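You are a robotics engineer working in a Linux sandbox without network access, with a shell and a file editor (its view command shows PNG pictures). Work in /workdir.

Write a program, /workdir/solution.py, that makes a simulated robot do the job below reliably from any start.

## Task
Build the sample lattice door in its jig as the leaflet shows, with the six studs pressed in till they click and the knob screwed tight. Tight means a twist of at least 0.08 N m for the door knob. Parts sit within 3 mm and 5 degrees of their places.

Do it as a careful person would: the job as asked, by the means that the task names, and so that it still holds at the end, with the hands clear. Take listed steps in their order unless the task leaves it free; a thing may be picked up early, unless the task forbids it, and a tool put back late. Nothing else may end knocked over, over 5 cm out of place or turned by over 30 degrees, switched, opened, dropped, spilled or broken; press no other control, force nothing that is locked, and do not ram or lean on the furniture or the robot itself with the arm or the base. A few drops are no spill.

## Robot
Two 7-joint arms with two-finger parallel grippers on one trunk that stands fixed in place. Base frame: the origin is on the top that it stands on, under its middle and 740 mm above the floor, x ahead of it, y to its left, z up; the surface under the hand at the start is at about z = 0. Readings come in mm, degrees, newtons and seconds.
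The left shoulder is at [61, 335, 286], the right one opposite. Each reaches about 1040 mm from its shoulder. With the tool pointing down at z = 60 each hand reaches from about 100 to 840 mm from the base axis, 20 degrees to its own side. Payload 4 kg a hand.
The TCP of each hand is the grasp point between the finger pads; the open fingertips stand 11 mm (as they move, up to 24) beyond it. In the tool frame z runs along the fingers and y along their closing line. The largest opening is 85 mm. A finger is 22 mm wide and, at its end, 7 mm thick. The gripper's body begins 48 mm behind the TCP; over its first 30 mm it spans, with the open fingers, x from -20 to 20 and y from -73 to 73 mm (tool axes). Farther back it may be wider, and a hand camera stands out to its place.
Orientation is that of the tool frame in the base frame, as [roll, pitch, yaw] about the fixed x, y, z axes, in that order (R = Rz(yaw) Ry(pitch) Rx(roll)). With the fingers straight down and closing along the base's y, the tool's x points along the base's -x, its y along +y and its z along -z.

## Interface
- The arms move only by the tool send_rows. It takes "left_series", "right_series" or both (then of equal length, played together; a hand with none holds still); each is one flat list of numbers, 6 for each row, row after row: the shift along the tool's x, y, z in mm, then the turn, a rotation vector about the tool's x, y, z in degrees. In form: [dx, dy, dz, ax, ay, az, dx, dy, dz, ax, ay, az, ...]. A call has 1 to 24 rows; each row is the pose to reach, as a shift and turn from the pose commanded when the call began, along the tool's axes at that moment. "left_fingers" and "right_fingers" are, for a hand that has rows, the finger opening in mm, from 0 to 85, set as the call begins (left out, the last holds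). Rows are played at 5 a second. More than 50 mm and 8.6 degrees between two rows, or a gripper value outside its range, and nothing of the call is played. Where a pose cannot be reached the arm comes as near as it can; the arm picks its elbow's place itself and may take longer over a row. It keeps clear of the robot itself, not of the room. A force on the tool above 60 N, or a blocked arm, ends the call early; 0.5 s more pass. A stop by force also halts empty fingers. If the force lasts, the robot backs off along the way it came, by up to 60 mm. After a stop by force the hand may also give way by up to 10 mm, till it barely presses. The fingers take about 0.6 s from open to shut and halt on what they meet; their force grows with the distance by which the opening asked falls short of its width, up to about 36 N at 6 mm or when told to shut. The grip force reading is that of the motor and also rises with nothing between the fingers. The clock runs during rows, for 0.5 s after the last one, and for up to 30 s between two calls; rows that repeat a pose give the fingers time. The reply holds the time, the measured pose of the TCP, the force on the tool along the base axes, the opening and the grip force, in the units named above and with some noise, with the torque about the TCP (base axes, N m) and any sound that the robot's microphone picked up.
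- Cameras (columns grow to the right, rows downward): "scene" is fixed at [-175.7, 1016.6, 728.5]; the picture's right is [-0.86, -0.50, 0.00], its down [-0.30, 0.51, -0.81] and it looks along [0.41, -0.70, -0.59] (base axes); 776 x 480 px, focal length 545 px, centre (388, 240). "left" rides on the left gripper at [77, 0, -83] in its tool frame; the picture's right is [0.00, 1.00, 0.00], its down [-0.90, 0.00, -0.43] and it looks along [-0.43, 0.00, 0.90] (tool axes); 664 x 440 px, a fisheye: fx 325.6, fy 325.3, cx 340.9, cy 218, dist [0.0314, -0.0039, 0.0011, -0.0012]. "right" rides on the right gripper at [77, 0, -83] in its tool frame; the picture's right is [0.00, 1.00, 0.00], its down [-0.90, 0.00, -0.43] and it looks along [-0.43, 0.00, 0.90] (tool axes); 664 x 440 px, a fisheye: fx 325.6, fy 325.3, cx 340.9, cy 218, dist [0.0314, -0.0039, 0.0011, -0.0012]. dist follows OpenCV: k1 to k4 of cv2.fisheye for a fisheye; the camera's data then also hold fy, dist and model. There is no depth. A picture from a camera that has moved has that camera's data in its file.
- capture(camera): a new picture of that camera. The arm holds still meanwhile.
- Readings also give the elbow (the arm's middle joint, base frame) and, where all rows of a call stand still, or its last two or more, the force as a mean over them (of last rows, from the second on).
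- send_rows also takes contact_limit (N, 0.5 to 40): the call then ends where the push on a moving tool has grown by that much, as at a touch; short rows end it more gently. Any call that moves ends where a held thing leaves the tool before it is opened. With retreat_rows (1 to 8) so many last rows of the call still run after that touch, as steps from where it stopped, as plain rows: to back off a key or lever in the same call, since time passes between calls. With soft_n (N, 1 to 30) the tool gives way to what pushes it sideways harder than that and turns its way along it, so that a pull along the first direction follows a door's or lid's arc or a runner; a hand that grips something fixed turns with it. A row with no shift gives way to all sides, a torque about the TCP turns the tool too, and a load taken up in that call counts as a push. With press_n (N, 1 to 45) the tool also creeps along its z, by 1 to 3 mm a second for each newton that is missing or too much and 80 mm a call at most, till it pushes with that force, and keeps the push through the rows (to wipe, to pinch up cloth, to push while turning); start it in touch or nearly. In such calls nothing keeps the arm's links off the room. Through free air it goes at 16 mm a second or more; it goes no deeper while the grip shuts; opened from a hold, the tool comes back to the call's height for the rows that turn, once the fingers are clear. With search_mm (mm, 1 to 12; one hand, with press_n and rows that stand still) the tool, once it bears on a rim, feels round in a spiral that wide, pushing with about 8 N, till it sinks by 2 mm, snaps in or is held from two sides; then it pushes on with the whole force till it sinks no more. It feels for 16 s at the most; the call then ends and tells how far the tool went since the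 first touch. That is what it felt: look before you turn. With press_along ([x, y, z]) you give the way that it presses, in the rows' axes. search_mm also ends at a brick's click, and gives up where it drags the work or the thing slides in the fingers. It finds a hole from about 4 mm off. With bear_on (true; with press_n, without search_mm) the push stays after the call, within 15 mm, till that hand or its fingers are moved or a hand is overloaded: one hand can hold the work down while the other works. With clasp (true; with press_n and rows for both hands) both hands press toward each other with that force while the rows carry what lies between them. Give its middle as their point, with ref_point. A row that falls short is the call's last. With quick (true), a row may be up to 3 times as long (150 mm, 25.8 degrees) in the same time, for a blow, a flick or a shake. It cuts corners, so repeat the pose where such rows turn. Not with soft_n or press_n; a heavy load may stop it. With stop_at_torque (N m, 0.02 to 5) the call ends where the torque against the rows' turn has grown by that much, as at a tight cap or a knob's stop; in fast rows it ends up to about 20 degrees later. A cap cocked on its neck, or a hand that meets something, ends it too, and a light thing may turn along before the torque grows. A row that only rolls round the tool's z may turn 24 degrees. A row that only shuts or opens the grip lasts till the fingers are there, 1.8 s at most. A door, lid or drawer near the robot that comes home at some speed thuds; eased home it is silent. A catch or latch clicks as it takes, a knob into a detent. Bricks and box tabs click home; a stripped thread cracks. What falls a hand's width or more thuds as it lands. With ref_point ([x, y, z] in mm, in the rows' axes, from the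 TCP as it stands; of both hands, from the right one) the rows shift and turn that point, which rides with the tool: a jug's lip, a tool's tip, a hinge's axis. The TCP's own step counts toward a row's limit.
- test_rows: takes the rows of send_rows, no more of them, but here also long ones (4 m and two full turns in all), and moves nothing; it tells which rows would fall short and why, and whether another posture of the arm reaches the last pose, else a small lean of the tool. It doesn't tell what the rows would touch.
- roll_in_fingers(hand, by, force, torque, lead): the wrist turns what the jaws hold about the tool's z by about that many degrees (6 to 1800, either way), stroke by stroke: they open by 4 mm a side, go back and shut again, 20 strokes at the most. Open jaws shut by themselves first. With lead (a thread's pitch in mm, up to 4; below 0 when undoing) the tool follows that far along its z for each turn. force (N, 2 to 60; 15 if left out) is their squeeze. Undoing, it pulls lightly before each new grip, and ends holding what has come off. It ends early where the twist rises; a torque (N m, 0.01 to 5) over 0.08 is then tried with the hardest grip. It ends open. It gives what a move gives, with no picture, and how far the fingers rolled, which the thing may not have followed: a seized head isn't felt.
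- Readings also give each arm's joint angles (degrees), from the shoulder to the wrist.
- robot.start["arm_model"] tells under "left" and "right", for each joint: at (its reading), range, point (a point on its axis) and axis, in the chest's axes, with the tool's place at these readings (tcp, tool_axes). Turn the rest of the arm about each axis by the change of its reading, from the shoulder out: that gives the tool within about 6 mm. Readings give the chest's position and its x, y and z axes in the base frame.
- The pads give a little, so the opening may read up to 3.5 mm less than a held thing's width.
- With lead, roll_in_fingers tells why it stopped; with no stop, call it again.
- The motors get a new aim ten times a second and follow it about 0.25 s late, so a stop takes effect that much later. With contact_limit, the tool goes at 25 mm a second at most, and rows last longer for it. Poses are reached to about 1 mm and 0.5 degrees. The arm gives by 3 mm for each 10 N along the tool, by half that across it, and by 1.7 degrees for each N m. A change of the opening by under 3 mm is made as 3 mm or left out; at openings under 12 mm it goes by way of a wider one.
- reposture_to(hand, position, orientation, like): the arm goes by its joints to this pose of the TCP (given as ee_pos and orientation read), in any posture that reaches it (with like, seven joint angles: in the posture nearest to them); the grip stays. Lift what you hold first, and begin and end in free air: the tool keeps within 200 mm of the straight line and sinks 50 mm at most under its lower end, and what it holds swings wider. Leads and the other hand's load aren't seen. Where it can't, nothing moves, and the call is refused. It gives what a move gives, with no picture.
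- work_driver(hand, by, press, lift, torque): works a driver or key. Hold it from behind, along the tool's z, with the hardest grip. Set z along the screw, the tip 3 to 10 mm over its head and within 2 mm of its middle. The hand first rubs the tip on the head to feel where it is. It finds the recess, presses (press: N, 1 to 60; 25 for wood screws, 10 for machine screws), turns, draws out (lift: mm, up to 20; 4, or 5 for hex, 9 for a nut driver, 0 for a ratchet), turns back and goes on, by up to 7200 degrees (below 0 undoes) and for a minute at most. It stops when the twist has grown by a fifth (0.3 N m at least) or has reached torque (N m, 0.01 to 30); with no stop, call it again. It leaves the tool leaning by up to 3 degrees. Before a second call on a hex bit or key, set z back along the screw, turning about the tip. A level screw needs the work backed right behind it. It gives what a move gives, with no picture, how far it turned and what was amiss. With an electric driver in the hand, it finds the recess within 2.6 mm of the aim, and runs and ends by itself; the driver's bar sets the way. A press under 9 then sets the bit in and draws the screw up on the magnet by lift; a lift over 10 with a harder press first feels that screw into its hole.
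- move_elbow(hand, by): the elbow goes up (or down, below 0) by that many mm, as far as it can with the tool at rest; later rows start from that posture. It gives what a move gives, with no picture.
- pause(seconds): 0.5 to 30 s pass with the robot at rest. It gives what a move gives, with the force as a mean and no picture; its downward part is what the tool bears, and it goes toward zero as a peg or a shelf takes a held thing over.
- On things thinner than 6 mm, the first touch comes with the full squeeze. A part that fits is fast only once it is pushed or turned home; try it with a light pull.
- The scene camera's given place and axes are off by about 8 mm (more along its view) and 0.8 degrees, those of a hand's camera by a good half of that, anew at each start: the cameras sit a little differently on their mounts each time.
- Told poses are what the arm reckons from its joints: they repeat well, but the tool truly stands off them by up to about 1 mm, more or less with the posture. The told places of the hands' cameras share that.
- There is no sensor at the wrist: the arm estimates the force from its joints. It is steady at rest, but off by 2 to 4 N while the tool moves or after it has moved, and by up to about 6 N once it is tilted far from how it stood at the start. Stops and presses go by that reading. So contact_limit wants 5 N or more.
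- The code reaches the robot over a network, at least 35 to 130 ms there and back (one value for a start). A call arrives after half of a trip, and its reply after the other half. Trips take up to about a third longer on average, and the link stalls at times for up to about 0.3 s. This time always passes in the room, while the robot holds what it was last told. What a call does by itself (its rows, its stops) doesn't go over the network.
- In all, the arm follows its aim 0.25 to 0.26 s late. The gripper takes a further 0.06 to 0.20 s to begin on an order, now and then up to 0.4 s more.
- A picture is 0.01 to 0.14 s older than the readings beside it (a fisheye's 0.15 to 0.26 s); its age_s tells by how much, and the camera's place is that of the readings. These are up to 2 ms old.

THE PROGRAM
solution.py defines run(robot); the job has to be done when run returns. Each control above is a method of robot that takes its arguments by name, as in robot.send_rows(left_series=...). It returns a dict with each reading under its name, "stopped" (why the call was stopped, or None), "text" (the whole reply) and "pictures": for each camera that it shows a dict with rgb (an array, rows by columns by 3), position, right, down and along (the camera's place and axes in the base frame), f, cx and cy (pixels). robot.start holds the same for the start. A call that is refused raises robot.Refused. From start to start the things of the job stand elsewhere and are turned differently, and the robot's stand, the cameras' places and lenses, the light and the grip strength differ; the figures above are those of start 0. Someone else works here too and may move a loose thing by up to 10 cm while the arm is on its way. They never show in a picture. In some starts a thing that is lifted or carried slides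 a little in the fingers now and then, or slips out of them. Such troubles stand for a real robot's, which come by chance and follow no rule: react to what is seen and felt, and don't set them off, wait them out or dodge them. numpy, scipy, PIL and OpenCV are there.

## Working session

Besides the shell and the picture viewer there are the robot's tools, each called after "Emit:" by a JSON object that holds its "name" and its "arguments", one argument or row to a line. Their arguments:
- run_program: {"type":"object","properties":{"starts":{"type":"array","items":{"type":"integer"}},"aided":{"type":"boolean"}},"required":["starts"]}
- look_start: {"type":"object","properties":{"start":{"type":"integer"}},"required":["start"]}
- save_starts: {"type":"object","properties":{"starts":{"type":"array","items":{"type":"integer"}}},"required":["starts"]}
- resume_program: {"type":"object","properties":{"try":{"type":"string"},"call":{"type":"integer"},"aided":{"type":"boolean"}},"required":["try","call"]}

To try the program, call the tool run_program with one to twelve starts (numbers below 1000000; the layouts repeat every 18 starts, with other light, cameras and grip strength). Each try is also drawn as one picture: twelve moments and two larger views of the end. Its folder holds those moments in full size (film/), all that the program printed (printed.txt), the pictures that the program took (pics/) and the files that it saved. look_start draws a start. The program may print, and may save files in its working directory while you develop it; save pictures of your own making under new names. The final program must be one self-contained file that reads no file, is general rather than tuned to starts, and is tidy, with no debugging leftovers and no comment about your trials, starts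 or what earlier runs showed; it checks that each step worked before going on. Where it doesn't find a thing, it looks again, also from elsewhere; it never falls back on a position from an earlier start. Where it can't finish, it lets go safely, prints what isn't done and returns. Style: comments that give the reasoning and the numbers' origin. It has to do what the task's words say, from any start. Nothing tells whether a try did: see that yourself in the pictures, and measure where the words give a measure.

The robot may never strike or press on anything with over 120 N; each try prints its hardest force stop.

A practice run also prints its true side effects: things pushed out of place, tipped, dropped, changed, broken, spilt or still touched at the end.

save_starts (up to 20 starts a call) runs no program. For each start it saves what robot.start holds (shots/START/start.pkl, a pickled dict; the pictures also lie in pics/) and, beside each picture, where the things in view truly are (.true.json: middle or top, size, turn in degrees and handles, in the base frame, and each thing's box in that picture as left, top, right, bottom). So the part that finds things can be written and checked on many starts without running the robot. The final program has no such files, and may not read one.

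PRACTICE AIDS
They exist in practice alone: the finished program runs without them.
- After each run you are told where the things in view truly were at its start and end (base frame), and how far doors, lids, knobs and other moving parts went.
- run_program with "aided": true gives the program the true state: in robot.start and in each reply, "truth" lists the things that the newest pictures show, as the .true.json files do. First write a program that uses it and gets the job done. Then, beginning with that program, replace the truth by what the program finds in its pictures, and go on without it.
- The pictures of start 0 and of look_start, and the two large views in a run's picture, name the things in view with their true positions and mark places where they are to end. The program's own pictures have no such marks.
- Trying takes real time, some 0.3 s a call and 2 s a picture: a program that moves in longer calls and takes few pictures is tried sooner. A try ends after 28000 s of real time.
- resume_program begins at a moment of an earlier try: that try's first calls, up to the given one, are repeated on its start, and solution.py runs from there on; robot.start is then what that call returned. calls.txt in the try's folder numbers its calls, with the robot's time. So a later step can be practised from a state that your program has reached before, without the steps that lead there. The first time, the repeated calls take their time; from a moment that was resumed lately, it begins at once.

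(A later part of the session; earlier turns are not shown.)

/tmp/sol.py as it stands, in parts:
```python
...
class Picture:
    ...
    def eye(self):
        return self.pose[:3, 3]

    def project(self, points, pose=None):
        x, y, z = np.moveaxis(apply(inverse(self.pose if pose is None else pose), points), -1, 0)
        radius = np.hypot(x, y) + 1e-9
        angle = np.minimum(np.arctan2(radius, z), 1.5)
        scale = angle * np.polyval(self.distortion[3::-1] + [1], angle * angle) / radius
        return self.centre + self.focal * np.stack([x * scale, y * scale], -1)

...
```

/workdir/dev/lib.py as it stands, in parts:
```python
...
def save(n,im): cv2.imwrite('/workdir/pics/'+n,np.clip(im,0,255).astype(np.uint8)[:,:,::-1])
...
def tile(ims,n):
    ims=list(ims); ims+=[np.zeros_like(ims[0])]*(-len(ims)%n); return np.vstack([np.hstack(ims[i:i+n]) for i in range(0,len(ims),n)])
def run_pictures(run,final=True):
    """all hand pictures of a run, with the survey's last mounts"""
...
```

View /workdir/pics/p.png

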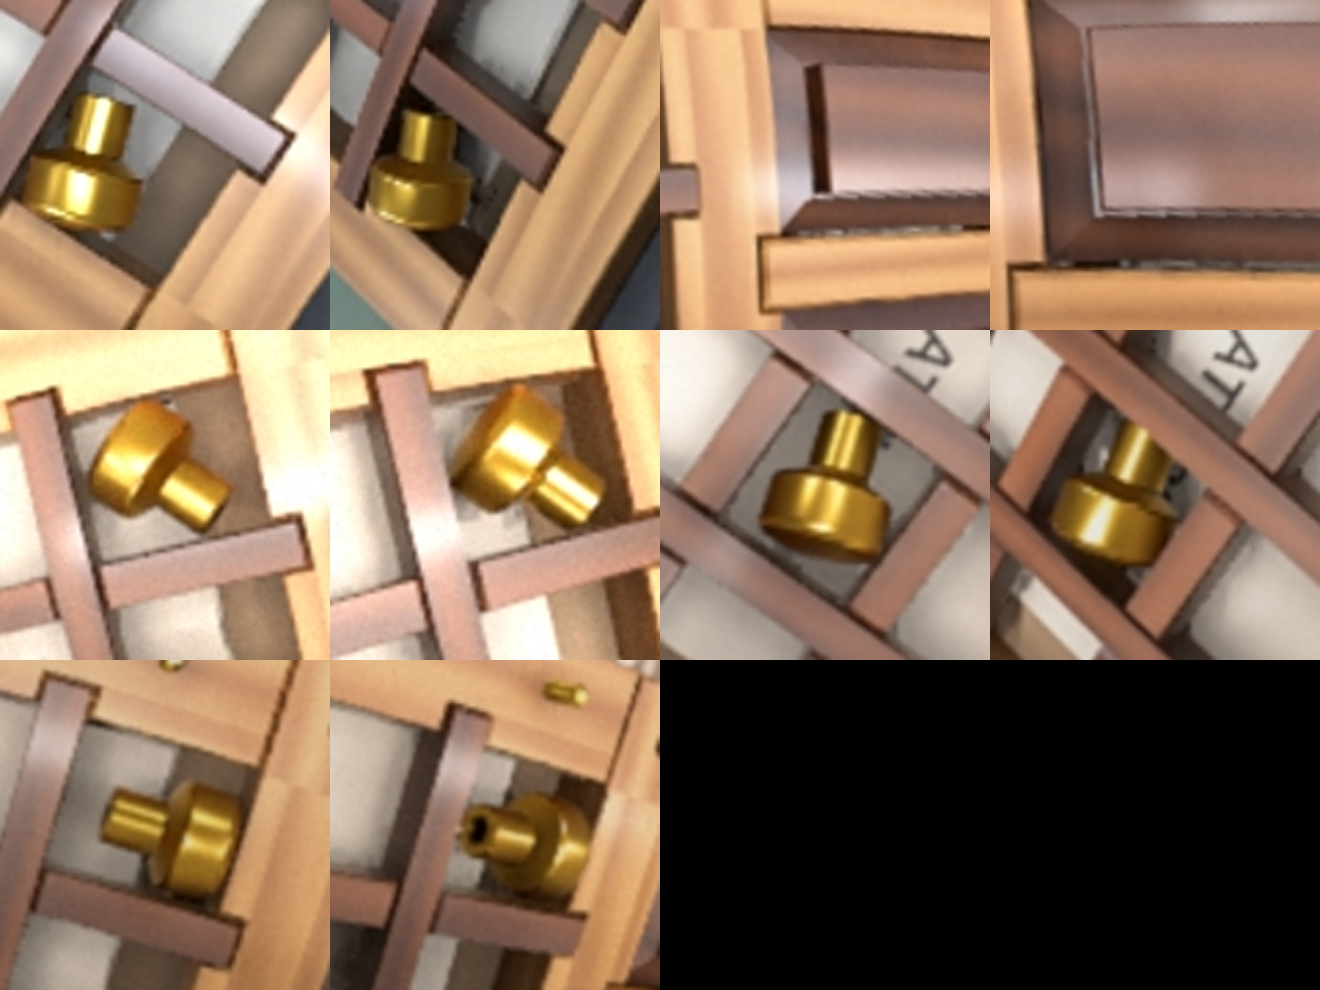

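```bash
cd /workdir; cat src/e_solids.py | sed -n 1,96p; sed -n 1,60p dev/lib.py; for s in 0 8 16 3 11; do echo == $s; grep -n "knob" runs/022_start$s/log.txt | grep -v proposal | grep -v fits | head -8; done
```

```text
# ---------------------------------------------------------------------------
# Keeping clear of things
# ---------------------------------------------------------------------------

class Solids:
    """Oriented boxes: their middles' poses and their half sizes."""

    def __init__(self, poses=(), halves=()):
        self.poses, self.halves = np.reshape(poses, (-1, 4, 4)), np.reshape(halves, (-1, 3))

    def __add__(self, other):
        return Solids(np.concatenate([self.poses, other.poses]), np.concatenate([self.halves, other.halves]))

    def along(self, poses):
        """A copy at each of the poses."""
        poses = np.reshape(poses, (-1, 1, 4, 4))
        return Solids(poses @ self.poses, np.tile(self.halves, (len(poses), 1)))

    def extents(self):
        return (np.abs(self.poses[:, :3, :3]) @ self.halves[..., None])[..., 0]

    def gaps(self, other, enough=6.0):
        """For each of the other's boxes its distance by separating axes; below 0 where they overlap."""
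        middles, theirs = self.poses[:, :3, 3], other.poses[:, :3, 3]
        low, high = (middles - self.extents).min(0, initial=np.inf), (middles + self.extents).max(0, initial=-np.inf)
        near = np.flatnonzero(((theirs + other.extents + enough > low) & (theirs - other.extents - enough < high)).all(1))
        i, j = np.nonzero((np.abs(middles[:, None] - theirs[near])
                           < self.extents[:, None] + other.extents[near] + enough).all(2))
        j = near[j]
        a, b = self.poses[i, :3, :3], other.poses[j, :3, :3]
        rows_a, rows_b = a.transpose(0, 2, 1), b.transpose(0, 2, 1)
        crossed = np.cross(rows_a[:, :, None], rows_b[:, None]).reshape(-1, 9, 3)
        axes = unit(np.concatenate([rows_a, rows_b, crossed], 1))
        along = (np.abs(axes @ (middles[i] - theirs[j])[..., None]) - np.abs(axes @ a) @ self.halves[i, :, None]
                 - np.abs(axes @ b) @ other.halves[j, :, None])[..., 0]
        gaps = np.full(len(theirs), float(enough))
        np.minimum.at(gaps, j, np.where(length(axes) > 0.5, along, -np.inf).max(1, initial=-np.inf))
        return gaps

    def gap(self, other, enough=6.0):
        return self.gaps(other, enough).min(initial=enough)

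    def tops(self, points):
        """The height of the highest box over each of the points; 0 where there is only the bench."""
        tops = np.zeros(points.shape[:-1])
        for pose, half, extent in zip(self.poses, self.halves, self.extents):
            within = (np.abs((points[..., :2] - pose[:2, 3]) @ pose[:2, :3]) < half).all(-1)
            tops[within] = np.maximum(tops[within], pose[2, 3] + extent[2])
        return tops


def solids(boxes, pose=at(), margin=0.0):
    boxes = as_boxes(boxes)
    return Solids([pose @ at(*middle) for middle in boxes.mean(2)], np.diff(boxes)[..., 0] / 2 + margin)


def solids_of(things, margin=0.0):
    return sum((solids(thing.shape.boxes, thing.pose, margin) for thing in things), Solids())


def rod(start, end, radius):
    """An eight-sided prism round a cylinder, made of four boxes."""
    axis = unit(end - start)
    pose = at(*(start + end) / 2)
    pose[:3, 2], pose[:3, 0] = axis, unit(np.cross(axis, (0.6, 0.8, 0.01)))
    pose[:3, 1] = np.cross(axis, pose[:3, 0])
    return Solids([pose @ rz(45 * k) for k in range(4)], [(radius, 0.42 * radius, length(end - start) / 2)] * 4)


@functools.lru_cache(None)
def hand_solids(opening):
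    """The hand in the tool frame: fingers, a block on its back, the camera, the camera's module, the wrist."""
    fingers = finger_boxes(opening)
    return (solids(fingers[[0, 1, 6, 7]]) + solids(fingers[[2, 3, 4, 8, 9, 10]], margin=2)
            + solids([(-56, 100, -18, 18, -120, -78), (0, 82, -46, 46, -160, -136)], margin=4)
            + rod(np.array([0, 0, -70]), np.array([0, 0, -170]), 42)
            + rod(np.array([0, 0, -170]), np.array([0, 0, -350]), 52))


def fixtures(jig, leaflet):
    """What stands round the jig, as measured from it with the cameras, with some room to spare."""
    sheet = (0, 60, -8, 297)
    walls = [(-2000, 2000, 415, 900, 0, 2000), (1220, 1700, -2000, 2000, 0, 2000)]
    neighbours = [(556, 680, 60, 180, 0, 15), (608, 665, -28, 28, 0, 45), (582, 740, -100, -68, 0, 25),
                  (690, 1100, -170, 200, 0, 100), (-1100, -580, -100, 200, 0, 35), (-1100, -680, -100, 200, 0, 100)]
    their_leaflets = [(605, 1200, *sheet), (-1200, -595, *sheet)]
    return (solids([(-210, 210, *sheet)], leaflet, 6) + solids(walls, jig, 12) + solids(neighbours, jig, 6)
            + solids(their_leaflets, jig @ at(y=205) @ LEAFLET_ON_STAND, 10))


BENCH = solids([(-2000, 2000, -2000, 2000, -100, 0)])
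# The camera mast between the arms: its foot with a bracket, and the pole that leans back from it.
MAST = solids([(-130, 46, -46, 46, 0, 70), (-130, 70, -30, 30, 70, 140), (-300, 25, -25, 25, 140, 1200)], margin=12)
import sys,glob,json,pickle,time
import numpy as np, cv2
np.set_printoptions(precision=2,suppress=True,linewidth=190)
_src=''.join(open(f).read() for f in sorted(glob.glob('/workdir/src/[a-z]_*.py')))
_src+=open('/workdir/dev/dbg.py').read()
if open('/tmp/sol.py').read()!=_src: open('/tmp/sol.py','w').write(_src)
sys.path.insert(0,'/tmp')
from sol import *
import sol
def data(f):
    c=json.load(open(f.replace('.png','.json'))); c['rgb']=cv2.imread(f)[:,:,::-1].copy(); return c
def save(n,im): cv2.imwrite('/workdir/pics/'+n,np.clip(im,0,255).astype(np.uint8)[:,:,::-1])
def draw(p,things,sc=2,others=None,mask=True):
    im=cv2.resize(p.rgb,None,fx=sc,fy=sc,interpolation=cv2.INTER_CUBIC)
    if mask:
        cs,_=cv2.findContours(cv2.resize(p.usable,None,fx=sc,fy=sc,interpolation=cv2.INTER_NEAREST),cv2.RETR_LIST,cv2.CHAIN_APPROX_SIMPLE); cv2.drawContours(im,cs,-1,(255,0,255),1)
    for t in things:
        e=Edges(p,t,things if others is None else others)
        for u in e.pixels: cv2.circle(im,(int(((u[0]+.5)*sc-.5)*4),int(((u[1]+.5)*sc-.5)*4)),3,(0,0,255),-1,cv2.LINE_AA,2)
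    return im
def crop(p,t,half=45,sc=3,others=()):
    u=p.project(t.pose[:3,3]); im=cv2.copyMakeBorder(draw(p,[t],sc,others),*[half*sc]*4,cv2.BORDER_CONSTANT)
    x,y=np.clip(u,0,np.array(p.rgb.shape[1::-1])-1).astype(int)*sc; return im[y:y+2*half*sc,x:x+2*half*sc]
def tile(ims,n):
    ims=list(ims); ims+=[np.zeros_like(ims[0])]*(-len(ims)%n); return np.vstack([np.hstack(ims[i:i+n]) for i in range(0,len(ims),n)])
def run_pictures(run,final=True):
    """all hand pictures of a run, with the survey's last mounts"""
    d=f'/workdir/runs/{run}'; P=pickle.load(open(d+'/pics.pk','rb'))
    fs=[f for f in sorted(glob.glob(d+'/pics/*.png'),key=lambda f:int(f.split('/')[-1].split('_')[0])) if 'scene' not in f and not f.split('/')[-1].startswith('000')]
    try: M=dict(zip(HANDS,pickle.load(open(d+'/state.pk','rb'))['mounts']))
    except Exception: M={p[0]:p[3] for p in P}
    M={h:Frame(m) for h,m in M.items()}
    return [lambda f=f,p=p:Picture(data(f),M[p[0]],p[1]) for f,p in zip(fs,P)]
== 0
135:  88.8 found knob [ 288.2 -318.4    0.2] -44.9 0.71 0
1142:1308.9 PLAN knob left seat [ 288.2 -318.4    0.2] [-0.   0.  39.6] 0.0
1146:1313.9 inspected knob 0 [-0.6 -0.4 -0.2  0.   0.   0.1] 0.75 inf
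1155:1328.2 TEST drop knob [304.4 -32.4  54.6]
1158:1329.5 DROPPED knob [304.7 -33.   55. ]
1241:1370.9 found knob [275.3   5.6  -0. ] -172.0 0.46 90
1262:1413.2 inspected knob 90 [-2.4  3.7  0.   0.  -0.   2.9] 0.58 3.22
1266:1418.6 inspected knob 90 [-2.4  3.7  0.   0.  -0.   3. ] 0.57 4.93
== 8
153: 158.0 found knob [ 345.2 -478.7    0.2] -44.8 0.73 0
1162:1579.3 PLAN knob right seat [ 344.7 -478.6    0.1] [ 2.1  3.7 41.1] 5.0
1167:1592.1 inspected knob 0 [ 1.7  1.8 -0.  -0.   0.   0. ] 0.72 inf
1175:1612.0 TEST drop knob [ 304.5 -127.5   54.9]
1178:1613.4 DROPPED knob [ 304.6 -127.2   55.2]
1349:2020.3 found knob [ 281.8 -110.3   20. ] 177.6 0.66 90
1354:2061.4 inspected knob 90 [  4.4   0.3  12.   -1.9 -43.4   1.3] 0.51 4.13
1359:2073.2 inspected knob 90 [  4.2   0.4  11.9  -2.2 -43.6   1.9] 0.5 14.39
== 16
151: 144.2 found knob [ 261.4 -495.9   -0. ] 45.1 0.77 0
1166:1342.1 PLAN knob right seat [ 261.4 -495.9   -0. ] [ 2.1 -3.7 41.1] 5.0
1173:1354.4 inspected knob 0 [-0.3  1.5  0.1 -0.  -0.  -0. ] 0.74 inf
1180:1367.0 TEST drop knob [ 361.8 -132.1   55. ]
1183:1368.3 DROPPED knob [ 362.6 -132.9   54.8]
1254:1408.0 found knob [ 361.6 -100.1   18.7] 51.1 0.63 90
1275:1450.2 inspected knob 90 [-3.8  3.   6.6 -0.4  0.2 -0.4] 0.55 8.13
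1276:1450.2 MISHAP no arm can take a knob to its place
== 3
156: 161.0 found knob [ 293.8 -553.7    0.3] -30.0 0.76 0
1108:1500.7 PLAN knob right seat [ 293.8 -553.7    0.3] [ 3.7  2.1 41.1] 5.0
1114:1514.1 inspected knob 0 [ 0.8  1.2 -0.3  0.  -0.   0. ] 0.72 inf
1124:1534.9 TEST drop knob [ 315.6 -141.6   55.1]
1127:1536.2 DROPPED knob [ 314.6 -141.6   55.1]
1146:1541.6 found knob [ 325.3 -159.4   17.9] -70.5 0.64 90
1167:1583.6 inspected knob 90 [ 0.6 -0.1 -2.3  0.1 -0.1 -0.8] 0.73 29.33
1168:1583.6 MISHAP no arm can take a knob to its place
== 11
146: 102.9 found knob [534.1 -36.1   0.3] -44.9 0.75 0
1090:1225.6 PLAN knob left seat [534.1 -36.1   0.3] [ 2.1  3.7 41.1] 5.0
1094:1229.2 inspected knob 0 [-0.4  0.4 -0.3 -0.  -0.   0. ] 0.75 inf
1103:1243.8 TEST drop knob [271.9 212.1  54.1]
1106:1245.0 DROPPED knob [272.2 213.2  55. ]
1149:1250.5 found knob [285.9 240.2  14.3] 90.4 0.52 90
1183:1309.1 inspected knob 90 [ 0.8  0.1  0.1  0.  -0.9  0.4] 0.67 15.05
1184:1309.1 MISHAP no arm can take a knob to its place
```

```bash
cd /workdir; sed -n 95,294p src/c_sight.py; for s in 9 6 15; do echo == $s; grep -n "TEST drop\|found stud\|MISHAP" runs/022_start$s/log.txt | tail -22; done
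```

```text
        mask[:2] = mask[-2:] = mask[:, :2] = mask[:, -2:] = 0
        for box in finger_boxes(opening):
            corners = grid_of(*(np.linspace(low, high, 4) for low, high in box.reshape(3, 2)))
            pixels = self.project(corners, CAMERA_IN_TOOL @ self.mount.pose)
            cv2.fillConvexPoly(mask, cv2.convexHull(np.round(pixels).astype(np.int32)), 0)
        return cv2.erode(mask, np.ones((7, 7), np.uint8))

    def sample(self, image, pixels, interpolation=cv2.INTER_LINEAR):
        """The image's values at a two-dimensional array of pixels."""
        pixels = np.clip(pixels, -9, 3000).astype(np.float32)
        return cv2.remap(image, pixels[..., 0], pixels[..., 1], interpolation)

    def slopes(self):
        """Per pixel the colour gradient's tensor (xx, xy, yy) and the gradient of yellowness."""
        image = cv2.GaussianBlur(self.rgb.astype(np.float32), (0, 0), 0.7)
        image = np.dstack([image, 200 * yellowness(image)])
        dx, dy = (cv2.Sobel(image, cv2.CV_32F, *order) / 8 for order in ((1, 0), (0, 1)))
        products = [(a[..., :3] * b[..., :3]).sum(2) for a, b in ((dx, dx), (dx, dy), (dy, dy))]
        return np.dstack(products) * self.usable[..., None], np.dstack([dx[..., 3], dy[..., 3]]) * self.usable[..., None]

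    def colours(self):
        """Per pixel how surely it is not the green bench (0 to 1), and how much redder and yellower it is."""
        image = cv2.GaussianBlur(self.rgb.astype(np.float32), (0, 0), 0.8)
        logs = np.log(image + 6)
        tint = logs[..., :2] - logs[..., 1:]
        lit = (self.usable > 0) & (image[..., 1] > 35)
        # The colour cast differs by camera and across a picture; the greenest pixels are the bench's.
        tint -= np.median(tint[lit & (tint[..., 0] <= np.percentile(tint[lit, 0], 12))], 0)
        for _ in range(2):
            bench = (lit & (length(tint) < 0.1)).astype(np.float32)[..., None]
            sums = cv2.blur(cv2.blur(np.dstack([tint * bench, bench]), (91, 91)), (91, 91))
            tint -= sums[..., :2] / (sums[..., 2:] + 0.02)
        # The bench's own mottling reaches 0.07; where red is clipped, the tint tells nothing.
        covered = np.clip((np.hypot(tint[..., 0], 0.7 * tint[..., 1]) - 0.07) / 0.08, 0, 1)
        return np.dstack([np.maximum(covered, image[..., 0] > 245), tint]).astype(np.float32)

    def shows(self, pixels):
        inside = ((pixels >= 0) & (pixels <= np.array(self.usable.shape[::-1]) - 1)).all(-1)
        index = np.round(pixels * inside[..., None]).astype(int)
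        return inside & (self.usable[index[..., 1], index[..., 0]] > 0)


def yellowness(colours):
    """0 for grey and about so for the bench, 0.4 for the light wood, 0.8 for brass."""
    return 1 - 3 * (colours[..., 2] + 4) / (colours.sum(-1) + 12)


def may_hide(other, thing, eye):
    """A quick test by the two things' bounds as seen from above the eye's foot."""
    a, b = ((c[:, :2] - eye[:2]) / np.maximum(eye[2] - c[:, 2:], 1) for c in (other.corners, thing.corners))
    return bool((a.min(0) < b.max(0)).all() and (b.min(0) < a.max(0)).all())


class Edges:
    """The edges that a thing should show in a picture, and the contrast found across each of them."""

    PITCH = 0.5  # pixels between the samples across an edge

    def __init__(self, picture, thing, others):
        self.picture, self.thing = picture, thing
        eye = picture.eye
        local, tangents = thing.shape.outline(apply(inverse(thing.pose), eye))
        points = apply(thing.pose, local)
        pixels = picture.project(points)
        along = picture.project(points + tangents @ thing.pose[:3, :3].T) - pixels
        # Under half a pixel to the millimetre an edge is too far off, or seen too much end on.
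        keep = picture.shows(pixels) & (length(along) > 0.5)
        for other in others:
            if other is not thing and keep.any() and may_hide(other, thing, eye):
                keep[keep] = ~other.hides(points[keep], eye, -0.6)
        self.local, self.points, self.pixels = local[keep], points[keep], pixels[keep]
        self.lengthwise = (np.abs(tangents[keep, 0]) > 0.9) & isinstance(thing.shape, Blocks)
        self.along = unit(along[keep])
        self.across = self.along[:, ::-1] * (1, -1)
        self.count = len(self.local)
        if self.count:
            # How far each sample moves across its edge for a millimetre along each base axis.
            self.gradient = np.stack([((picture.project(self.points + axis) - self.pixels) * self.across).sum(1)
                                      for axis in np.eye(3)], 1)

    def support(self, pixels, chosen=slice(None)):
        """0 to 1 for each sample: how clearly the picture has an edge of that direction at those pixels."""
        x, y = self.across[chosen].T
        if isinstance(self.thing.shape, Turned):
            dx, dy = np.moveaxis(self.picture.sample(self.picture.slopes[1], pixels), -1, 0)
            across, along = np.maximum(dx * x + dy * y, 0), np.abs(dx * y - dy * x)
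        else:
            xx, xy, yy = np.moveaxis(self.picture.sample(self.picture.slopes[0], pixels), -1, 0)
            square = np.maximum(xx * x * x + 2 * xy * x * y + yy * y * y, 0)
            across, along = np.sqrt(square), np.sqrt(np.maximum(xx + yy - square, 0))
        clear = np.maximum(across - along, 0)
        return clear / (clear + 8)

    def contrast(self, offsets):
        picture = self.picture
        wider = offsets[0] - 0.75 + self.PITCH * np.arange(len(offsets) + 3)
        line = self.pixels[:, None] + self.across[:, None] * wider[:, None]
        image = picture.rgb.astype(np.float32)
        colours = sum(picture.sample(image, line + k * self.along[:, None], cv2.INTER_CUBIC)
                      for k in (-1.5, 0, 1.5)) / 3
        if isinstance(self.thing.shape, Turned):
            # Highlights make strong edges inside a brass thing; its lack of blue marks the true outline.
            change = np.maximum(colours[:, :-3, 2] - colours[:, 3:, 2], 0) * 1.5
        else:
            change = length(colours[:, 3:] - colours[:, :-3])
        shown = picture.shows(line)
        return change / 1.5 * shown[:, 3:] * shown[:, :-3]

    def jacobian(self, pose):
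        """Pixels across the edge for each mm and degree by which the thing moves in this frame."""
        turning = np.cross(self.points - pose[:3, 3], self.gradient) * math.pi / 180
        return np.hstack([self.gradient @ pose[:3, :3], turning @ pose[:3, :3]])

    def found(self, reach):
        """For each sample the offset of the edge that the picture shows, and how much to trust it."""
        offsets = np.arange(-reach, reach + 0.1, self.PITCH)
        c = self.contrast(offsets)
        peaks = (c[:, 1:-1] >= c[:, 2:]) & (c[:, 1:-1] > c[:, :-2])
        merit = peaks * c[:, 1:-1] * np.exp(-(offsets[1:-1] / reach) ** 2)
        best, rows = merit.argmax(1) + 1, np.arange(self.count)
        before, peak, after = c[rows, best - 1], c[rows, best], c[rows, best + 1]
        offset = offsets[best] + self.PITCH / 2 * (before - after) / np.minimum(before - 2 * peak + after, -1e-6)
        # Two parallel edges within the blur of each other can't be told apart.
        apart = self.pixels[:, None] - self.pixels
        gap = np.abs((apart * self.across[:, None]).sum(2))
        crowded = ((gap > 0.8) & (gap < 3) & (np.abs((apart * self.along[:, None]).sum(2)) < 4)
                   & (np.abs(self.along @ self.along.T) > 0.9)).any(1)
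        trust = np.clip((peak - 4) / 10, 0, 1) * (merit.max(1) > 0) * np.where(crowded, 0.1, 1)
        return np.clip(offset, -reach, reach), trust


def edges_of(pictures, things, others):
    sets = (Edges(picture, thing, others) for picture in pictures for thing in things)
    return [edges for edges in sets if edges.count >= 4]


def search(pictures, thing, others, ranges):
    """Try a grid of poses within the ranges (along and about the thing's axes) and take the best."""
    sets = edges_of(pictures, [thing], others)
    if not sets:
        return
    # Grid steps of about two pixels, which is the width of an edge; coarser if that is too many.
    speed = np.max([np.percentile(np.abs(edges.jacobian(thing.pose)), 90, axis=0) for edges in sets], 0)
    counts = np.abs(ranges) * speed / 2
    while np.prod(2 * np.ceil(counts) + 1) > 6000:
        counts *= 0.9
    steps = grid_of(*(np.linspace(-r, r, 2 * n + 1) if n else [0] for r, n in zip(ranges, np.ceil(counts).astype(int))))
    turns = Rotation.from_rotvec(steps[:, 3:], degrees=True).as_matrix()
    score = np.zeros(len(steps))
    for edges in sets:
        chosen = slice(None, None, 1 + edges.count // 160)
        moved = np.einsum("hij,nj->hni", turns, edges.local[chosen]) + steps[:, None, :3]
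        pixels = edges.picture.project(moved, inverse(thing.pose) @ edges.picture.pose)
        score += edges.support(pixels, chosen).sum(1) * chosen.step
    far = length(steps / np.maximum(ranges, 1e-6))
    thing.pose = stepped(thing.pose, steps[np.argmax(score * (1 - 0.03 * far))])


def agreement(pictures, thing, others):
    """How well the pictures bear the thing out where it is believed to be: (0 to 1, weight of evidence)."""
    sets = edges_of(pictures, [thing], others)
    if sum(edges.count for edges in sets) < 15:
        return 0.0, 0.0
    values = np.concatenate([
        edges.support(edges.pixels + edges.across * np.array([-0.7, 0, 0.7])[:, None, None]).max(0) for edges in sets])
    # Wood grain passes for an edge along a part, so the edges across it count for more.
    lengthwise = np.concatenate([edges.lengthwise for edges in sets])
    crosswise = values[~lengthwise]
    quality = math.sqrt(values.mean() * crosswise.mean()) if len(crosswise) > 5 else 0.8 * values.mean()
    return quality, (crosswise - 0.4).sum() + 0.4 * (values[lengthwise] - 0.5).sum()


def refine(pictures, things, free, others=(), reaches=(4, 3, 2, 2)):
    """Robust least squares: move the free frames (things, mounts, slacks) till the things' edges fit."""
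    column = {frame: 6 * i + np.arange(6) for i, frame in enumerate(free)}
    stiffness = 1 / np.maximum(np.concatenate([frame.spread for frame in free]), 1e-4) ** 2
    for reach in reaches:
        blocks = []
        for edges in edges_of(pictures, things, others):
            camera = -edges.jacobian(edges.picture.pose)
            slopes = {edges.thing: edges.jacobian(edges.thing.pose),
                      edges.picture.mount: camera, edges.picture.slack: camera}
            frames = [frame for frame in slopes if frame in column]
            if frames:
                blocks.append((np.concatenate([column[frame] for frame in frames]),
                               np.hstack([slopes[frame] for frame in frames]), *edges.found(reach)))
        strain = np.concatenate([step_between(frame.pose, frame.expected) for frame in free])
        step = np.zeros(len(stiffness))
        for _ in range(6):
            normal, pull = np.diag(stiffness), stiffness * strain
            for index, jacobian, offset, trust in blocks:
                # Neighbouring samples share their errors, so each counts as if good to 1.5 pixels only.
                weight = trust / (1 + ((offset - jacobian @ step[index]) / (reach / 4)) ** 2) / 1.5 ** 2
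                normal[np.ix_(index, index)] += (jacobian.T * weight) @ jacobian
                pull[index] += jacobian.T @ (weight * offset)
            step = np.linalg.solve(normal, pull)
        for frame in free:
            frame.pose = stepped(frame.pose, step[column[frame]])
== 9
500: 606.5 MISHAP left the tool (test)
690:1062.0 found stud [339.4 -57.5  -0. ] -91.3 0.56 0
702:1075.3 TEST drop stud [379.1 163.9  58.3]
704:1076.6 MISHAP left the tool (test)
724:1082.9 found stud [394.  158.6   0.2] 58.7 0.72 0
741:1101.7 found stud [163.5  42.   -0. ] -47.5 0.42 0
802:1199.2 TEST drop stud [217.6 369.2  58.9]
804:1200.5 MISHAP left the tool (test)
824:1207.2 found stud [193.5 429.7   0.1] -80.6 0.72 0
896:1390.4 TEST drop stud [215.4 216.3  63. ]
898:1391.7 MISHAP left the tool (test)
918:1398.4 found stud [198.8 263.5  32.2] -78.8 0.64 0
978:1513.3 found stud [376.7 292.8  -0. ] -107.0 0.47 0
988:1524.9 found stud [165.7 199.3  -0. ] -131.5 0.68 0
999:1541.5 found stud [218.2 -26.3   0.1] 166.8 0.48 0
1009:1552.6 found stud [380.5  69.9  -0. ] 107.4 0.5 0
1019:1570.6 found stud [377.9  48.9  -0. ] -106.1 0.54 0
1029:1583.0 found stud [377.7  45.3  -0. ] 108.8 0.5 0
1041:1601.0 found stud [377.8  40.5  -0. ] -86.1 0.52 0
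1060:1623.4 found stud [187.7 349.7   9.2] 174.2 0.65 0
1155:1802.2 found stud [ 437.4 -358.3    0. ] 29.2 0.58 0
1167:1818.4 found stud [342.1 359.2  -0. ] 152.5 0.61 0
== 6
455: 575.3 found stud [300.5 574.2   0. ] 135.6 0.75 0
472: 598.1 TEST drop stud [344.4 421.8  69.1]
474: 599.4 MISHAP left the tool (test)
498: 608.6 found stud [384.6 415.5  -0. ] -108.0 0.72 0
556: 688.0 TEST drop stud [234.  482.8  58.8]
558: 689.3 MISHAP left the tool (test)
578: 696.5 found stud [229.4 499.3   0.1] -66.6 0.72 0
635: 783.4 TEST drop stud [231.2 502.6  63.4]
637: 784.6 MISHAP left the tool (test)
674: 814.8 found stud [104.7 521.3   0. ] -97.2 0.65 0
695: 864.1 found stud [337.2 488.5   0.1] -112.9 0.76 0
731: 938.4 found stud [484.  568.4   0. ] 90.7 0.75 0
802:1021.8 found stud [419.9 389.8   0. ] -91.6 0.76 0
814:1037.2 TEST drop stud [107.5 737.9  54.4]
816:1038.5 MISHAP left the tool (test)
836:1045.3 found stud [102.9 683.2   0.1] 84.2 0.75 0
896:1127.6 TEST drop stud [193.7 357.7  70.4]
898:1128.9 MISHAP left the tool (test)
971:1241.4 found stud [358.  801.4  -0. ] 10.1 0.45 0
1100:1473.8 found stud [327.3  70.6  -0. ] -57.8 0.67 0
1111:1510.0 found stud [ 457.  -215.2   -0. ] 62.5 0.48 0
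1160:1700.5 found stud [372.  800.7   0. ] 165.6 0.44 0
== 15
551: 665.6 MISHAP left the tool (test)
697: 978.6 TEST drop stud [381.1 321.2  63.1]
699: 979.9 MISHAP left the tool (test)
735:1007.8 found stud [279.8 390.   15.8] 105.4 0.52 0
844:1193.2 TEST drop stud [262.3 565.1  68.8]
846:1194.5 MISHAP left the tool (test)
866:1201.7 found stud [244.  645.6   0.1] -80.1 0.7 0
914:1257.3 MISHAP no arm can take a stud to its place
919:1270.2 MISHAP no arm can take a stud to its place
924:1280.9 MISHAP no arm can take a stud to its place
929:1293.4 MISHAP no arm can take a stud to its place
934:1306.9 MISHAP no arm can take a stud to its place
939:1321.8 MISHAP no arm can take a stud to its place
944:1334.6 MISHAP no arm can take a stud to its place
949:1350.4 MISHAP no arm can take a stud to its place
954:1364.1 MISHAP no arm can take a stud to its place
959:1377.3 MISHAP no arm can take a stud to its place
964:1394.3 MISHAP no arm can take a stud to its place
969:1410.1 MISHAP no arm can take a stud to its place
974:1426.9 MISHAP no arm can take a stud to its place
979:1444.1 MISHAP no arm can take a stud to its place
984:1461.6 MISHAP no arm can take a stud to its place
```

```bash
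cd /workdir; cat dev/t57.py; python3 dev/t57.py 022_start9:54,55 022_start6:96,97 022_start15:60,61; sed -n 495,560p runs/022_start9/log.txt | cut -c1-170 | grep -v "fits\|proposal" | head -30
```

```text
from lib import *
ims=[]
for a in sys.argv[1:]:
    run,ns=a.split(':'); P=run_pictures(run); ims+=[P[int(n)-1]().rgb for n in ns.split(',')]
save('p.png',tile(ims,2 if len(ims)<5 else 3))
 600.7   . l [422.3 139.1  28.4] d [ 0.6  0.4 -0.1] 0.2 F [-1.5 -0.7  0. ] w 14.0 {'left_fi': 0.0} [  1  59 -62 120  84  67  35] 
 602.2   . l [421.4 138.6  83.7] d [-0.3 -0.1  0.2] 0.2 F [ 0.7 -0.4 -1. ] w 14.0  [ -2  53 -68 118  76  70  41] 
 605.3   . l [330.7 207.6  84.8] d [0.3 0.6 0.7] 0.5 F [ 1.4 -1.1  0.3] w 14.0  [-47  86 -80 105  34  74  82] 
 605.3 TEST drop stud [314.2 191.8  63.3]
 606.5   . l [337.2 212.7  84.6] d [0.2 0.3 0.4] 0.5 F [ 1.  -1.4  0.9] w 25.6 {'left_fi': 25.6} [-51  91 -81 103  33  75  85] 
 606.5 MISHAP left the tool (test)
 606.5 DROPPED stud [313.8 191.3  62.6]
 607.3   . l [337.1 212.7  84.6] d [0.1 0.3 0.4] 0.5 F [ 1.1 -1.3  0.9] w 25.6 {'left_fi': 25.6} [-51  91 -81 103  33  75  85] 
 608.5   . l [336.6 212.1 100.3] d [-0.4 -0.3  0. ] 0.5 F [ 1.5 -1.9  1.5] w 25.6  [-51  90 -82 103  32  76  84] 
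 611.0   . l [341.1 240.7 122.5] d [ 0.3 -0.1  0.7] 0.4 F [-0.3 -1.5  0.4] w 85.3 {'left_fi': 85.0} [-46  52 -84 125  48  58  54] 
 611.0   picture 54 left
 613.0   . l [385.5 195.9 114. ] d [ 0.1 -0.3  0.6] 0.3 F [ 0.7 -0.1  2. ] w 85.3 {'left_fi': 85.0} [-13  61 -66  92  38  88  53] 
 613.0   picture 55 left
 631.1   . l [340.  240.3 241.5] d [-0.8 -0.5 -0.3] 0.3 F [ 0.8 -0.5  0.1] w 85.3 {'left_fi': 85.0} [ -54   44 -100  113   32   74   62] 
 631.1   picture 56 left
 633.1   . l [428.3 154.  217.4] d [0.5 0.2 0.1] 0.4 F [-0.2  0.   1.9] w 85.3 {'left_fi': 85.0} [ -5  56 -67  72  32 105  57] 
 633.1   picture 57 left
 657.8   . l [187.4 120.4 197.7] d [ 0.4 -0.9  0. ] 0.3 F [ 0.1 -0.8  0.4] w 85.3 {'left_fi': 85.0} [ -36   28 -104  133   25   47   30] 
 657.8   picture 58 left
 661.3   . l [171.9 250.4 195.1] d [-0.6 -1.   1.1] 0.5 F [-0.2 -0.6  1.1] w 85.3 {'left_fi': 85.0} [-46  36 -99 132  21  70  34] 
 661.3   picture 59 left
 666.7   . l [458.4 426.7 198.2] d [-0.9  1.1  0.5] 0.3 F [-0.8 -2.2  0. ] w 85.3 {'left_fi': 85.0} [-68  54 -87  99  43  75  58] 
 666.7   picture 60 left
 671.8   . l [236.8 483.4 198.5] d [-1.5 -0.8  0.8] 0.3 F [-1.3 -1.1 -0.6] w 85.3 {'left_fi': 85.0} [-104   59 -108  122   42   85   82] 
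 671.8   picture 61 left
 679.6   . l [408.7   5.6 197.6] d [ 1.  -0.2 -0.1] 0.3 F [-0.3 -0.1  0.2] w 85.3 {'left_fi': 85.0} [ -6  45 -72  97  40  60  18] 
 679.6   picture 62 left
 685.5   . l [153.1 -56.7 198.1] d [ 1.3 -1.   0.4] 0.3 F [-0.7 -1.5 -0.6] w 85.3 {'left_fi': 85.0} [ 27  24 -65 116  35  45 -35] 
 685.5   picture 63 left
 705.0   . l [245.2 530.5 188.9] d [-2.3 -0.6  1.2] 0.2 F [-0.1 -0.8  0.9] w 85.3 {'left_fi': 85.0} [-54  11 -10 120   4  58 -66] 
```

View /workdir/pics/p.png

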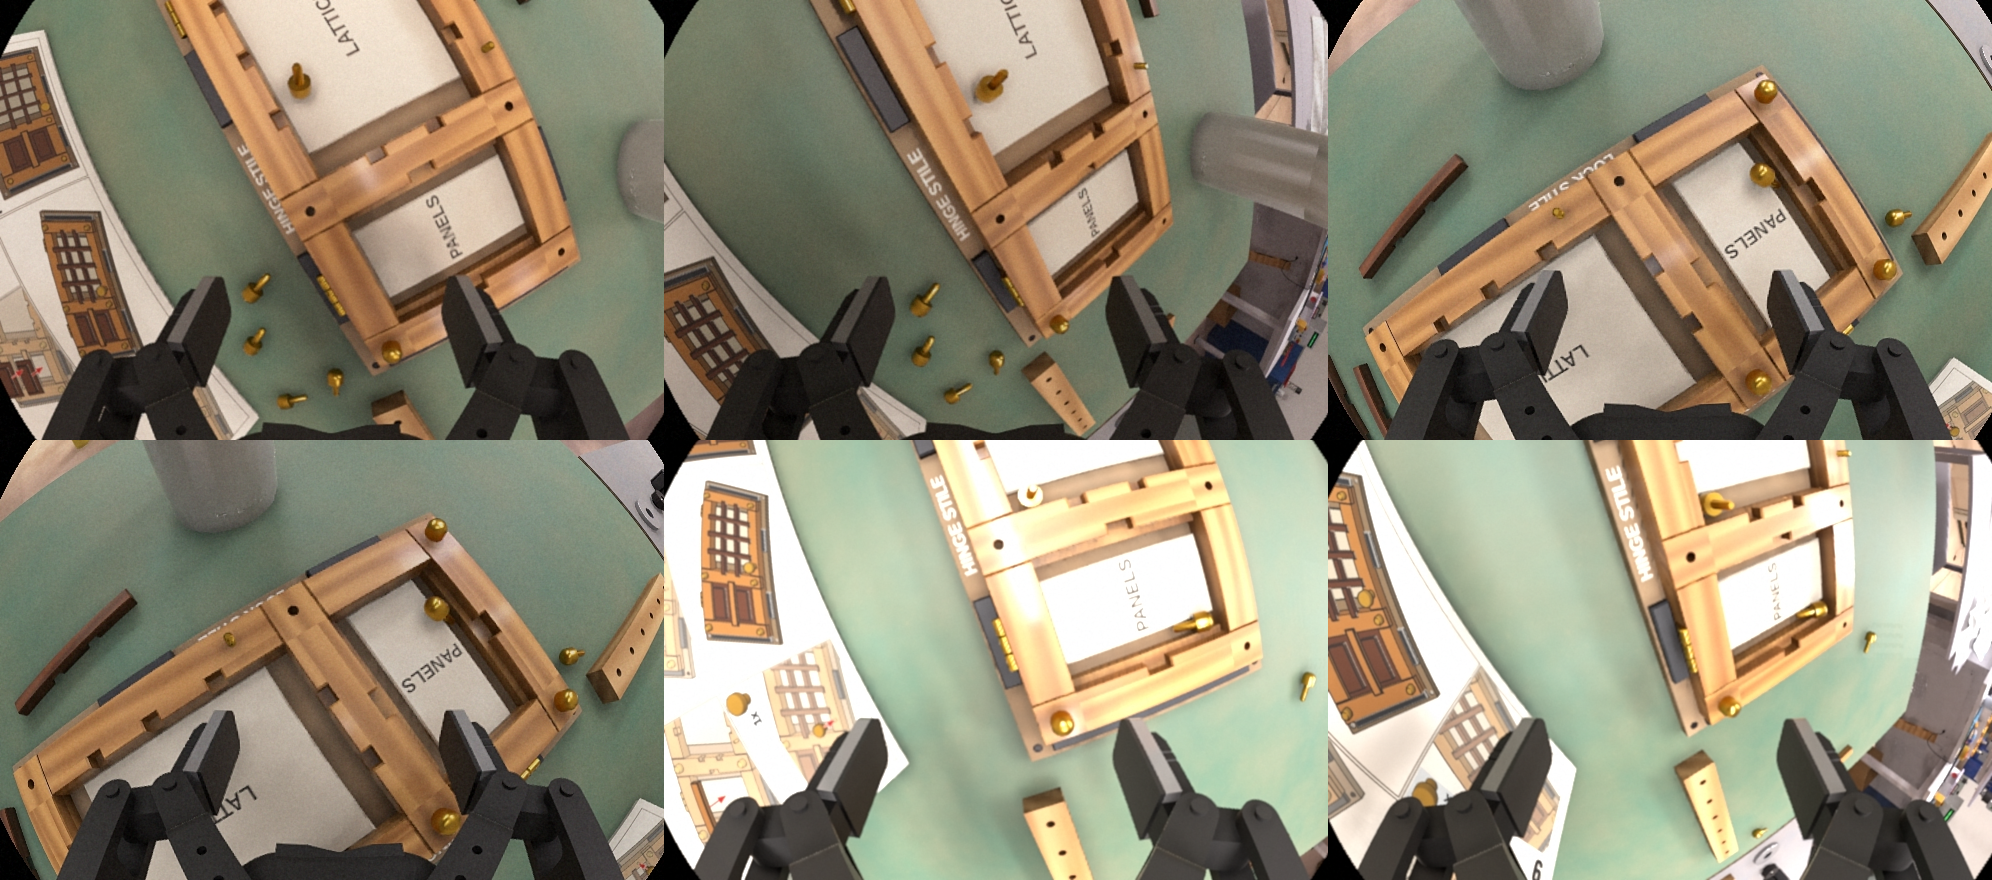

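```bash
cd /workdir; sed -n 1,94p src/c_sight.py; cat src/a_geometry.py | sed -n 1,94p
```

```text
# ---------------------------------------------------------------------------
# Pictures, and fitting shapes to the edges in them
# ---------------------------------------------------------------------------

CAMERA_IN_TOOL = at(77, 0, -83) @ ry(-25.5) @ rz(90)  # as the task gives it


class Frame:
    """A pose that a fit may correct."""

    def __init__(self, pose, spread=(0,) * 6):
        self.expect(pose, spread)

    def expect(self, pose, spread):
        """spread: how far the truth may lie from this pose, along and about the frame's own axes."""
        self.pose, self.expected, self.spread = pose, pose, np.array(spread, float)


class Thing(Frame):
    def __init__(self, kind, pose, spread=(0,) * 6, roll=0):
        super().__init__(pose, spread)
        self.kind, self.roll = kind, roll
        self.handled = False  # once it has been in the fingers its kind is known, but it may lie any way up

    def moved(self, pose):
        return Thing(self.kind, pose, self.spread, self.roll)

    @property
    def shape(self):
        return shape_of(self.kind, self.roll)

    @property
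    def place(self):
        return self.pose[:3, 3]

    @property
    def corners(self):
        return apply(self.pose, grid_of(*zip(*bounds(self.shape))))

    @property
    def overturned(self):
        """Whether it takes two hands to set it upright; one can do that with a knob on its side."""
        return bool(self.roll) and (self.kind, self.roll) != ("knob", 90)

    @property
    def rolls(self):
        return rolls_of(self.kind) if self.handled else (0,)

    def hides(self, points, eye, margin):
        back = inverse(self.pose)
        return self.shape.hides(apply(back, points), apply(back, eye), margin)


def camera_pose(data):
    pose = at(*data["position"])
    u, _, vt = np.linalg.svd(np.array([data["right"], data["down"], data["along"]], float).T)
    pose[:3, :3] = u @ vt
    return pose


class Picture:
    """A hand camera's picture.  mount: the Frame that corrects the camera's told place on the hand."""

    def __init__(self, data, mount, opening):
        self.rgb = np.asarray(data["rgb"], np.uint8)
        self.focal = np.array([data["f"], data["fy"]], float)
        self.centre = np.array([data["cx"], data["cy"]], float)
        self.distortion = list(data["dist"])
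        self.told = camera_pose(data)
        self.mount = mount
        # The arm stands off its told pose by up to 1 mm, differently in each posture.
        self.slack = Frame(at(), (0.5, 0.5, 0.5, 0.1, 0.1, 0.1))
        self.usable = self.without_fingers(opening)

    @property
    def pose(self):
        return self.told @ self.slack.pose @ self.mount.pose

    @property
    def eye(self):
        return self.pose[:3, 3]

    def project(self, points, pose=None):
        x, y, z = np.moveaxis(apply(inverse(self.pose if pose is None else pose), points), -1, 0)
        radius = np.hypot(x, y) + 1e-9
        angle = np.minimum(np.arctan2(radius, z), 1.5)
        scale = angle * np.polyval(self.distortion[3::-1] + [1], angle * angle) / radius
        return self.centre + self.focal * np.stack([x * scale, y * scale], -1)

    def without_fingers(self, opening):
        """A mask that leaves out the picture's rim, the lens's dark corners and the hand's own fingers."""
        rows, columns = np.indices(self.rgb.shape[:2])
        mask = (np.hypot(columns - self.centre[0], rows - self.centre[1]) < 335).astype(np.uint8)
import collections
import contextlib
import copy
import functools
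import itertools
import math

import cv2
import numpy as np
from scipy.spatial.transform import Rotation

HANDS = ("left", "right")


# ---------------------------------------------------------------------------
# Poses: 4x4 matrices, in mm and degrees
# ---------------------------------------------------------------------------

def at(x=0.0, y=0.0, z=0.0):
    pose = np.eye(4)
    pose[:3, 3] = x, y, z
    return pose


def about(axis, degrees):
    c, s = math.cos(math.radians(degrees)), math.sin(math.radians(degrees))
    i, j = (axis + 1) % 3, (axis + 2) % 3
    pose = np.eye(4)
    pose[i, i], pose[i, j], pose[j, i], pose[j, j] = c, -s, s, c
    return pose


def rx(degrees):
    return about(0, degrees)


def ry(degrees):
    return about(1, degrees)


def rz(degrees):
    return about(2, degrees)


def flat(x, y, yaw, z=0.0):
    return at(x, y, z) @ rz(yaw)


def raised(pose, height):
    return at(z=height) @ pose


def yaw_of(pose):
    return math.degrees(math.atan2(pose[1, 0], pose[0, 0]))


def inverse(pose):
    back = np.eye(4)
    back[:3, :3] = pose[:3, :3].T
    back[:3, 3] = -pose[:3, :3].T @ pose[:3, 3]
    return back


def apply(pose, points):
    return np.asarray(points, float) @ pose[:3, :3].T + pose[:3, 3]


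def step_between(start, end):
    """Shift and rotation vector from one pose to another, in the first one's axes."""
    change = inverse(start) @ end
    return np.r_[change[:3, 3], Rotation.from_matrix(change[:3, :3]).as_rotvec(degrees=True)]


def stepped(pose, step):
    change = at(*step[:3])
    change[:3, :3] = Rotation.from_rotvec(step[3:], degrees=True).as_matrix()
    return pose @ change


def length(vectors):
    return np.linalg.norm(vectors, axis=-1)


def unit(vectors):
    return vectors / np.maximum(length(vectors), 1e-9)[..., None]


def grid_of(*axes):
    """All combinations of the given values, one to a row."""
    return np.stack(np.meshgrid(*axes, indexing="ij"), -1).reshape(-1, len(axes)).astype(float)


DOWN = rx(180)  # fingers down, the camera's side of the hand toward +x
```

```bash
cd /workdir; cat > dev/t61.py <<'E'
from lib import *
ims=[]
for a in sys.argv[1:]:
    run,n,u=a.split(':'); P=run_pictures(run); h=30; u=eval(u)
    p=P[int(n)-1](); im=cv2.copyMakeBorder(p.rgb,h,h,h,h,cv2.BORDER_CONSTANT)
    ims.append(cv2.resize(im[u[1]:u[1]+2*h,u[0]:u[0]+2*h],(300,300),interpolation=cv2.INTER_CUBIC))
    for z in (20,):
        from scipy.optimize import least_squares
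        r=least_squares(lambda v:p.project(np.r_[v,z])-u,p.eye[:2]); print(a,r.x)
save('p.png',tile(ims,4))
E
python3 dev/t61.py 022_start9:54:300,82 022_start9:55:329,86 022_start6:96:435,176 022_start6:97:436,168 022_start15:60:366,54 022_start15:61:388,62 022_start15:60:532,182 022_start15:61:485,170; grep -n -B1 -A30 "TEST drop stud \[193.7" runs/022_start6/log.txt | cut -c1-150 | grep -v "  \. "; grep -n "TEST drop\|found stud\|picture 6[0-9] " runs/022_start15/log.txt | head -40
```

```text
022_start9:54:300,82 [313.3 141.9]
022_start9:55:329,86 [309.5 146.5]
022_start6:96:435,176 [247.9 395.9]
022_start6:97:436,168 [246.  396.8]
022_start15:60:366,54 [366.8 439.8]
022_start15:61:388,62 [362.8 441.7]
022_start15:60:532,182 [285.3 550.2]
022_start15:61:485,170 [284.4 551.5]
896:1127.6 TEST drop stud [193.7 357.7  70.4]
898-1128.9 MISHAP left the tool (test)
899-1128.9 DROPPED stud [193.8 358.2  70.9]
904-1141.9   picture 96 left
906-1143.5   picture 97 left
907-1143.5    fits [('stud', 0, 0, 0.0), ('stud', 0, 0, 0.0)]
908-1143.5    fits [('stud', 0, 0, 0.4), ('stud', 0, 0, 0.0)]
909-1143.5    fits [('stud', 0, 0, 0.0), ('stud', 0, 0, 0.0)]
910-1143.5    fits [('stud', 0, 0, 0.0), ('stud', 0, 0, 0.0)]
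911-1143.5    fits [('stud', 0, 0, 0.4), ('stud', 0, 0, 0.0)]
912-1143.5    fits [('stud', 0, 0, 0.0), ('stud', 0, 0, 0.0)]
913-1143.5    fits [('stud', 0, 0, 0.0), ('stud', 0, 0, 0.0)]
914-1143.5    fits [('stud', 0, 0, 0.4), ('stud', 0, 0, 0.0)]
915-1143.5    fits [('stud', 0, 0, 0.4), ('stud', 0, 0, 0.0)]
916-1143.5    fits [('stud', 0, 0, 0.4), ('stud', 0, 0, 0.0)]
917-1143.5    fits [('stud', 0, 0, 0.4), ('stud', 0, 0, 0.0)]
918-1143.5    fits [('stud', 0, 1, 0.4), ('stud', 0, 0, 0.0)]
920-1158.2   picture 98 left
922-1160.4   picture 99 left
923-1160.4    fits [('stud', 0, 9, 0.47), ('stud', 0, 0, 0.0)]
924-1160.4    fits [('stud', 0, 0, 0.0), ('stud', 0, 0, 0.0)]
925-1160.4    fits [('stud', 0, 0, 0.0), ('stud', 0, 0, 0.0)]
926-1160.4    fits [('stud', 0, 0, 0.0), ('stud', 0, 0, 0.0)]
134:  96.9 found stud [247.7 622.1   0.1] -12.4 0.69 0
135:  96.9 found stud [589.6 789.4   0.1] -96.4 0.64 0
136:  96.9 found stud [365.6 888.3   0. ] -29.1 0.65 0
137:  96.9 found stud [160.3 652.5   0.1] -120.8 0.65 0
138:  96.9 found stud [257.8 901.6   0. ] -178.2 0.61 0
139:  96.9 found stud [532.2 781.8   0.1] -55.9 0.57 0
310: 339.5 found stud [163.9 607.2   0. ] -0.5 0.72 0
361: 399.8 TEST drop head rail [364.3 349.9  78.9]
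455: 550.2 TEST drop stud [358.4 528.2  60.8]
493: 578.2 found stud [289.5 548.7  17.5] -166.7 0.51 0
549: 664.3 TEST drop stud [402.7 486.9  66.6]
556: 669.9   picture 60 left
558: 672.2   picture 61 left
572: 689.4   picture 62 left
574: 691.7   picture 63 left
584: 711.0   picture 64 left
586: 715.5   picture 65 left
590: 720.8   picture 66 left
594: 726.5   picture 67 left
596: 733.6   picture 68 left
598: 740.6   picture 69 left
697: 978.6 TEST drop stud [381.1 321.2  63.1]
735:1007.8 found stud [279.8 390.   15.8] 105.4 0.52 0
844:1193.2 TEST drop stud [262.3 565.1  68.8]
866:1201.7 found stud [244.  645.6   0.1] -80.1 0.7 0
```

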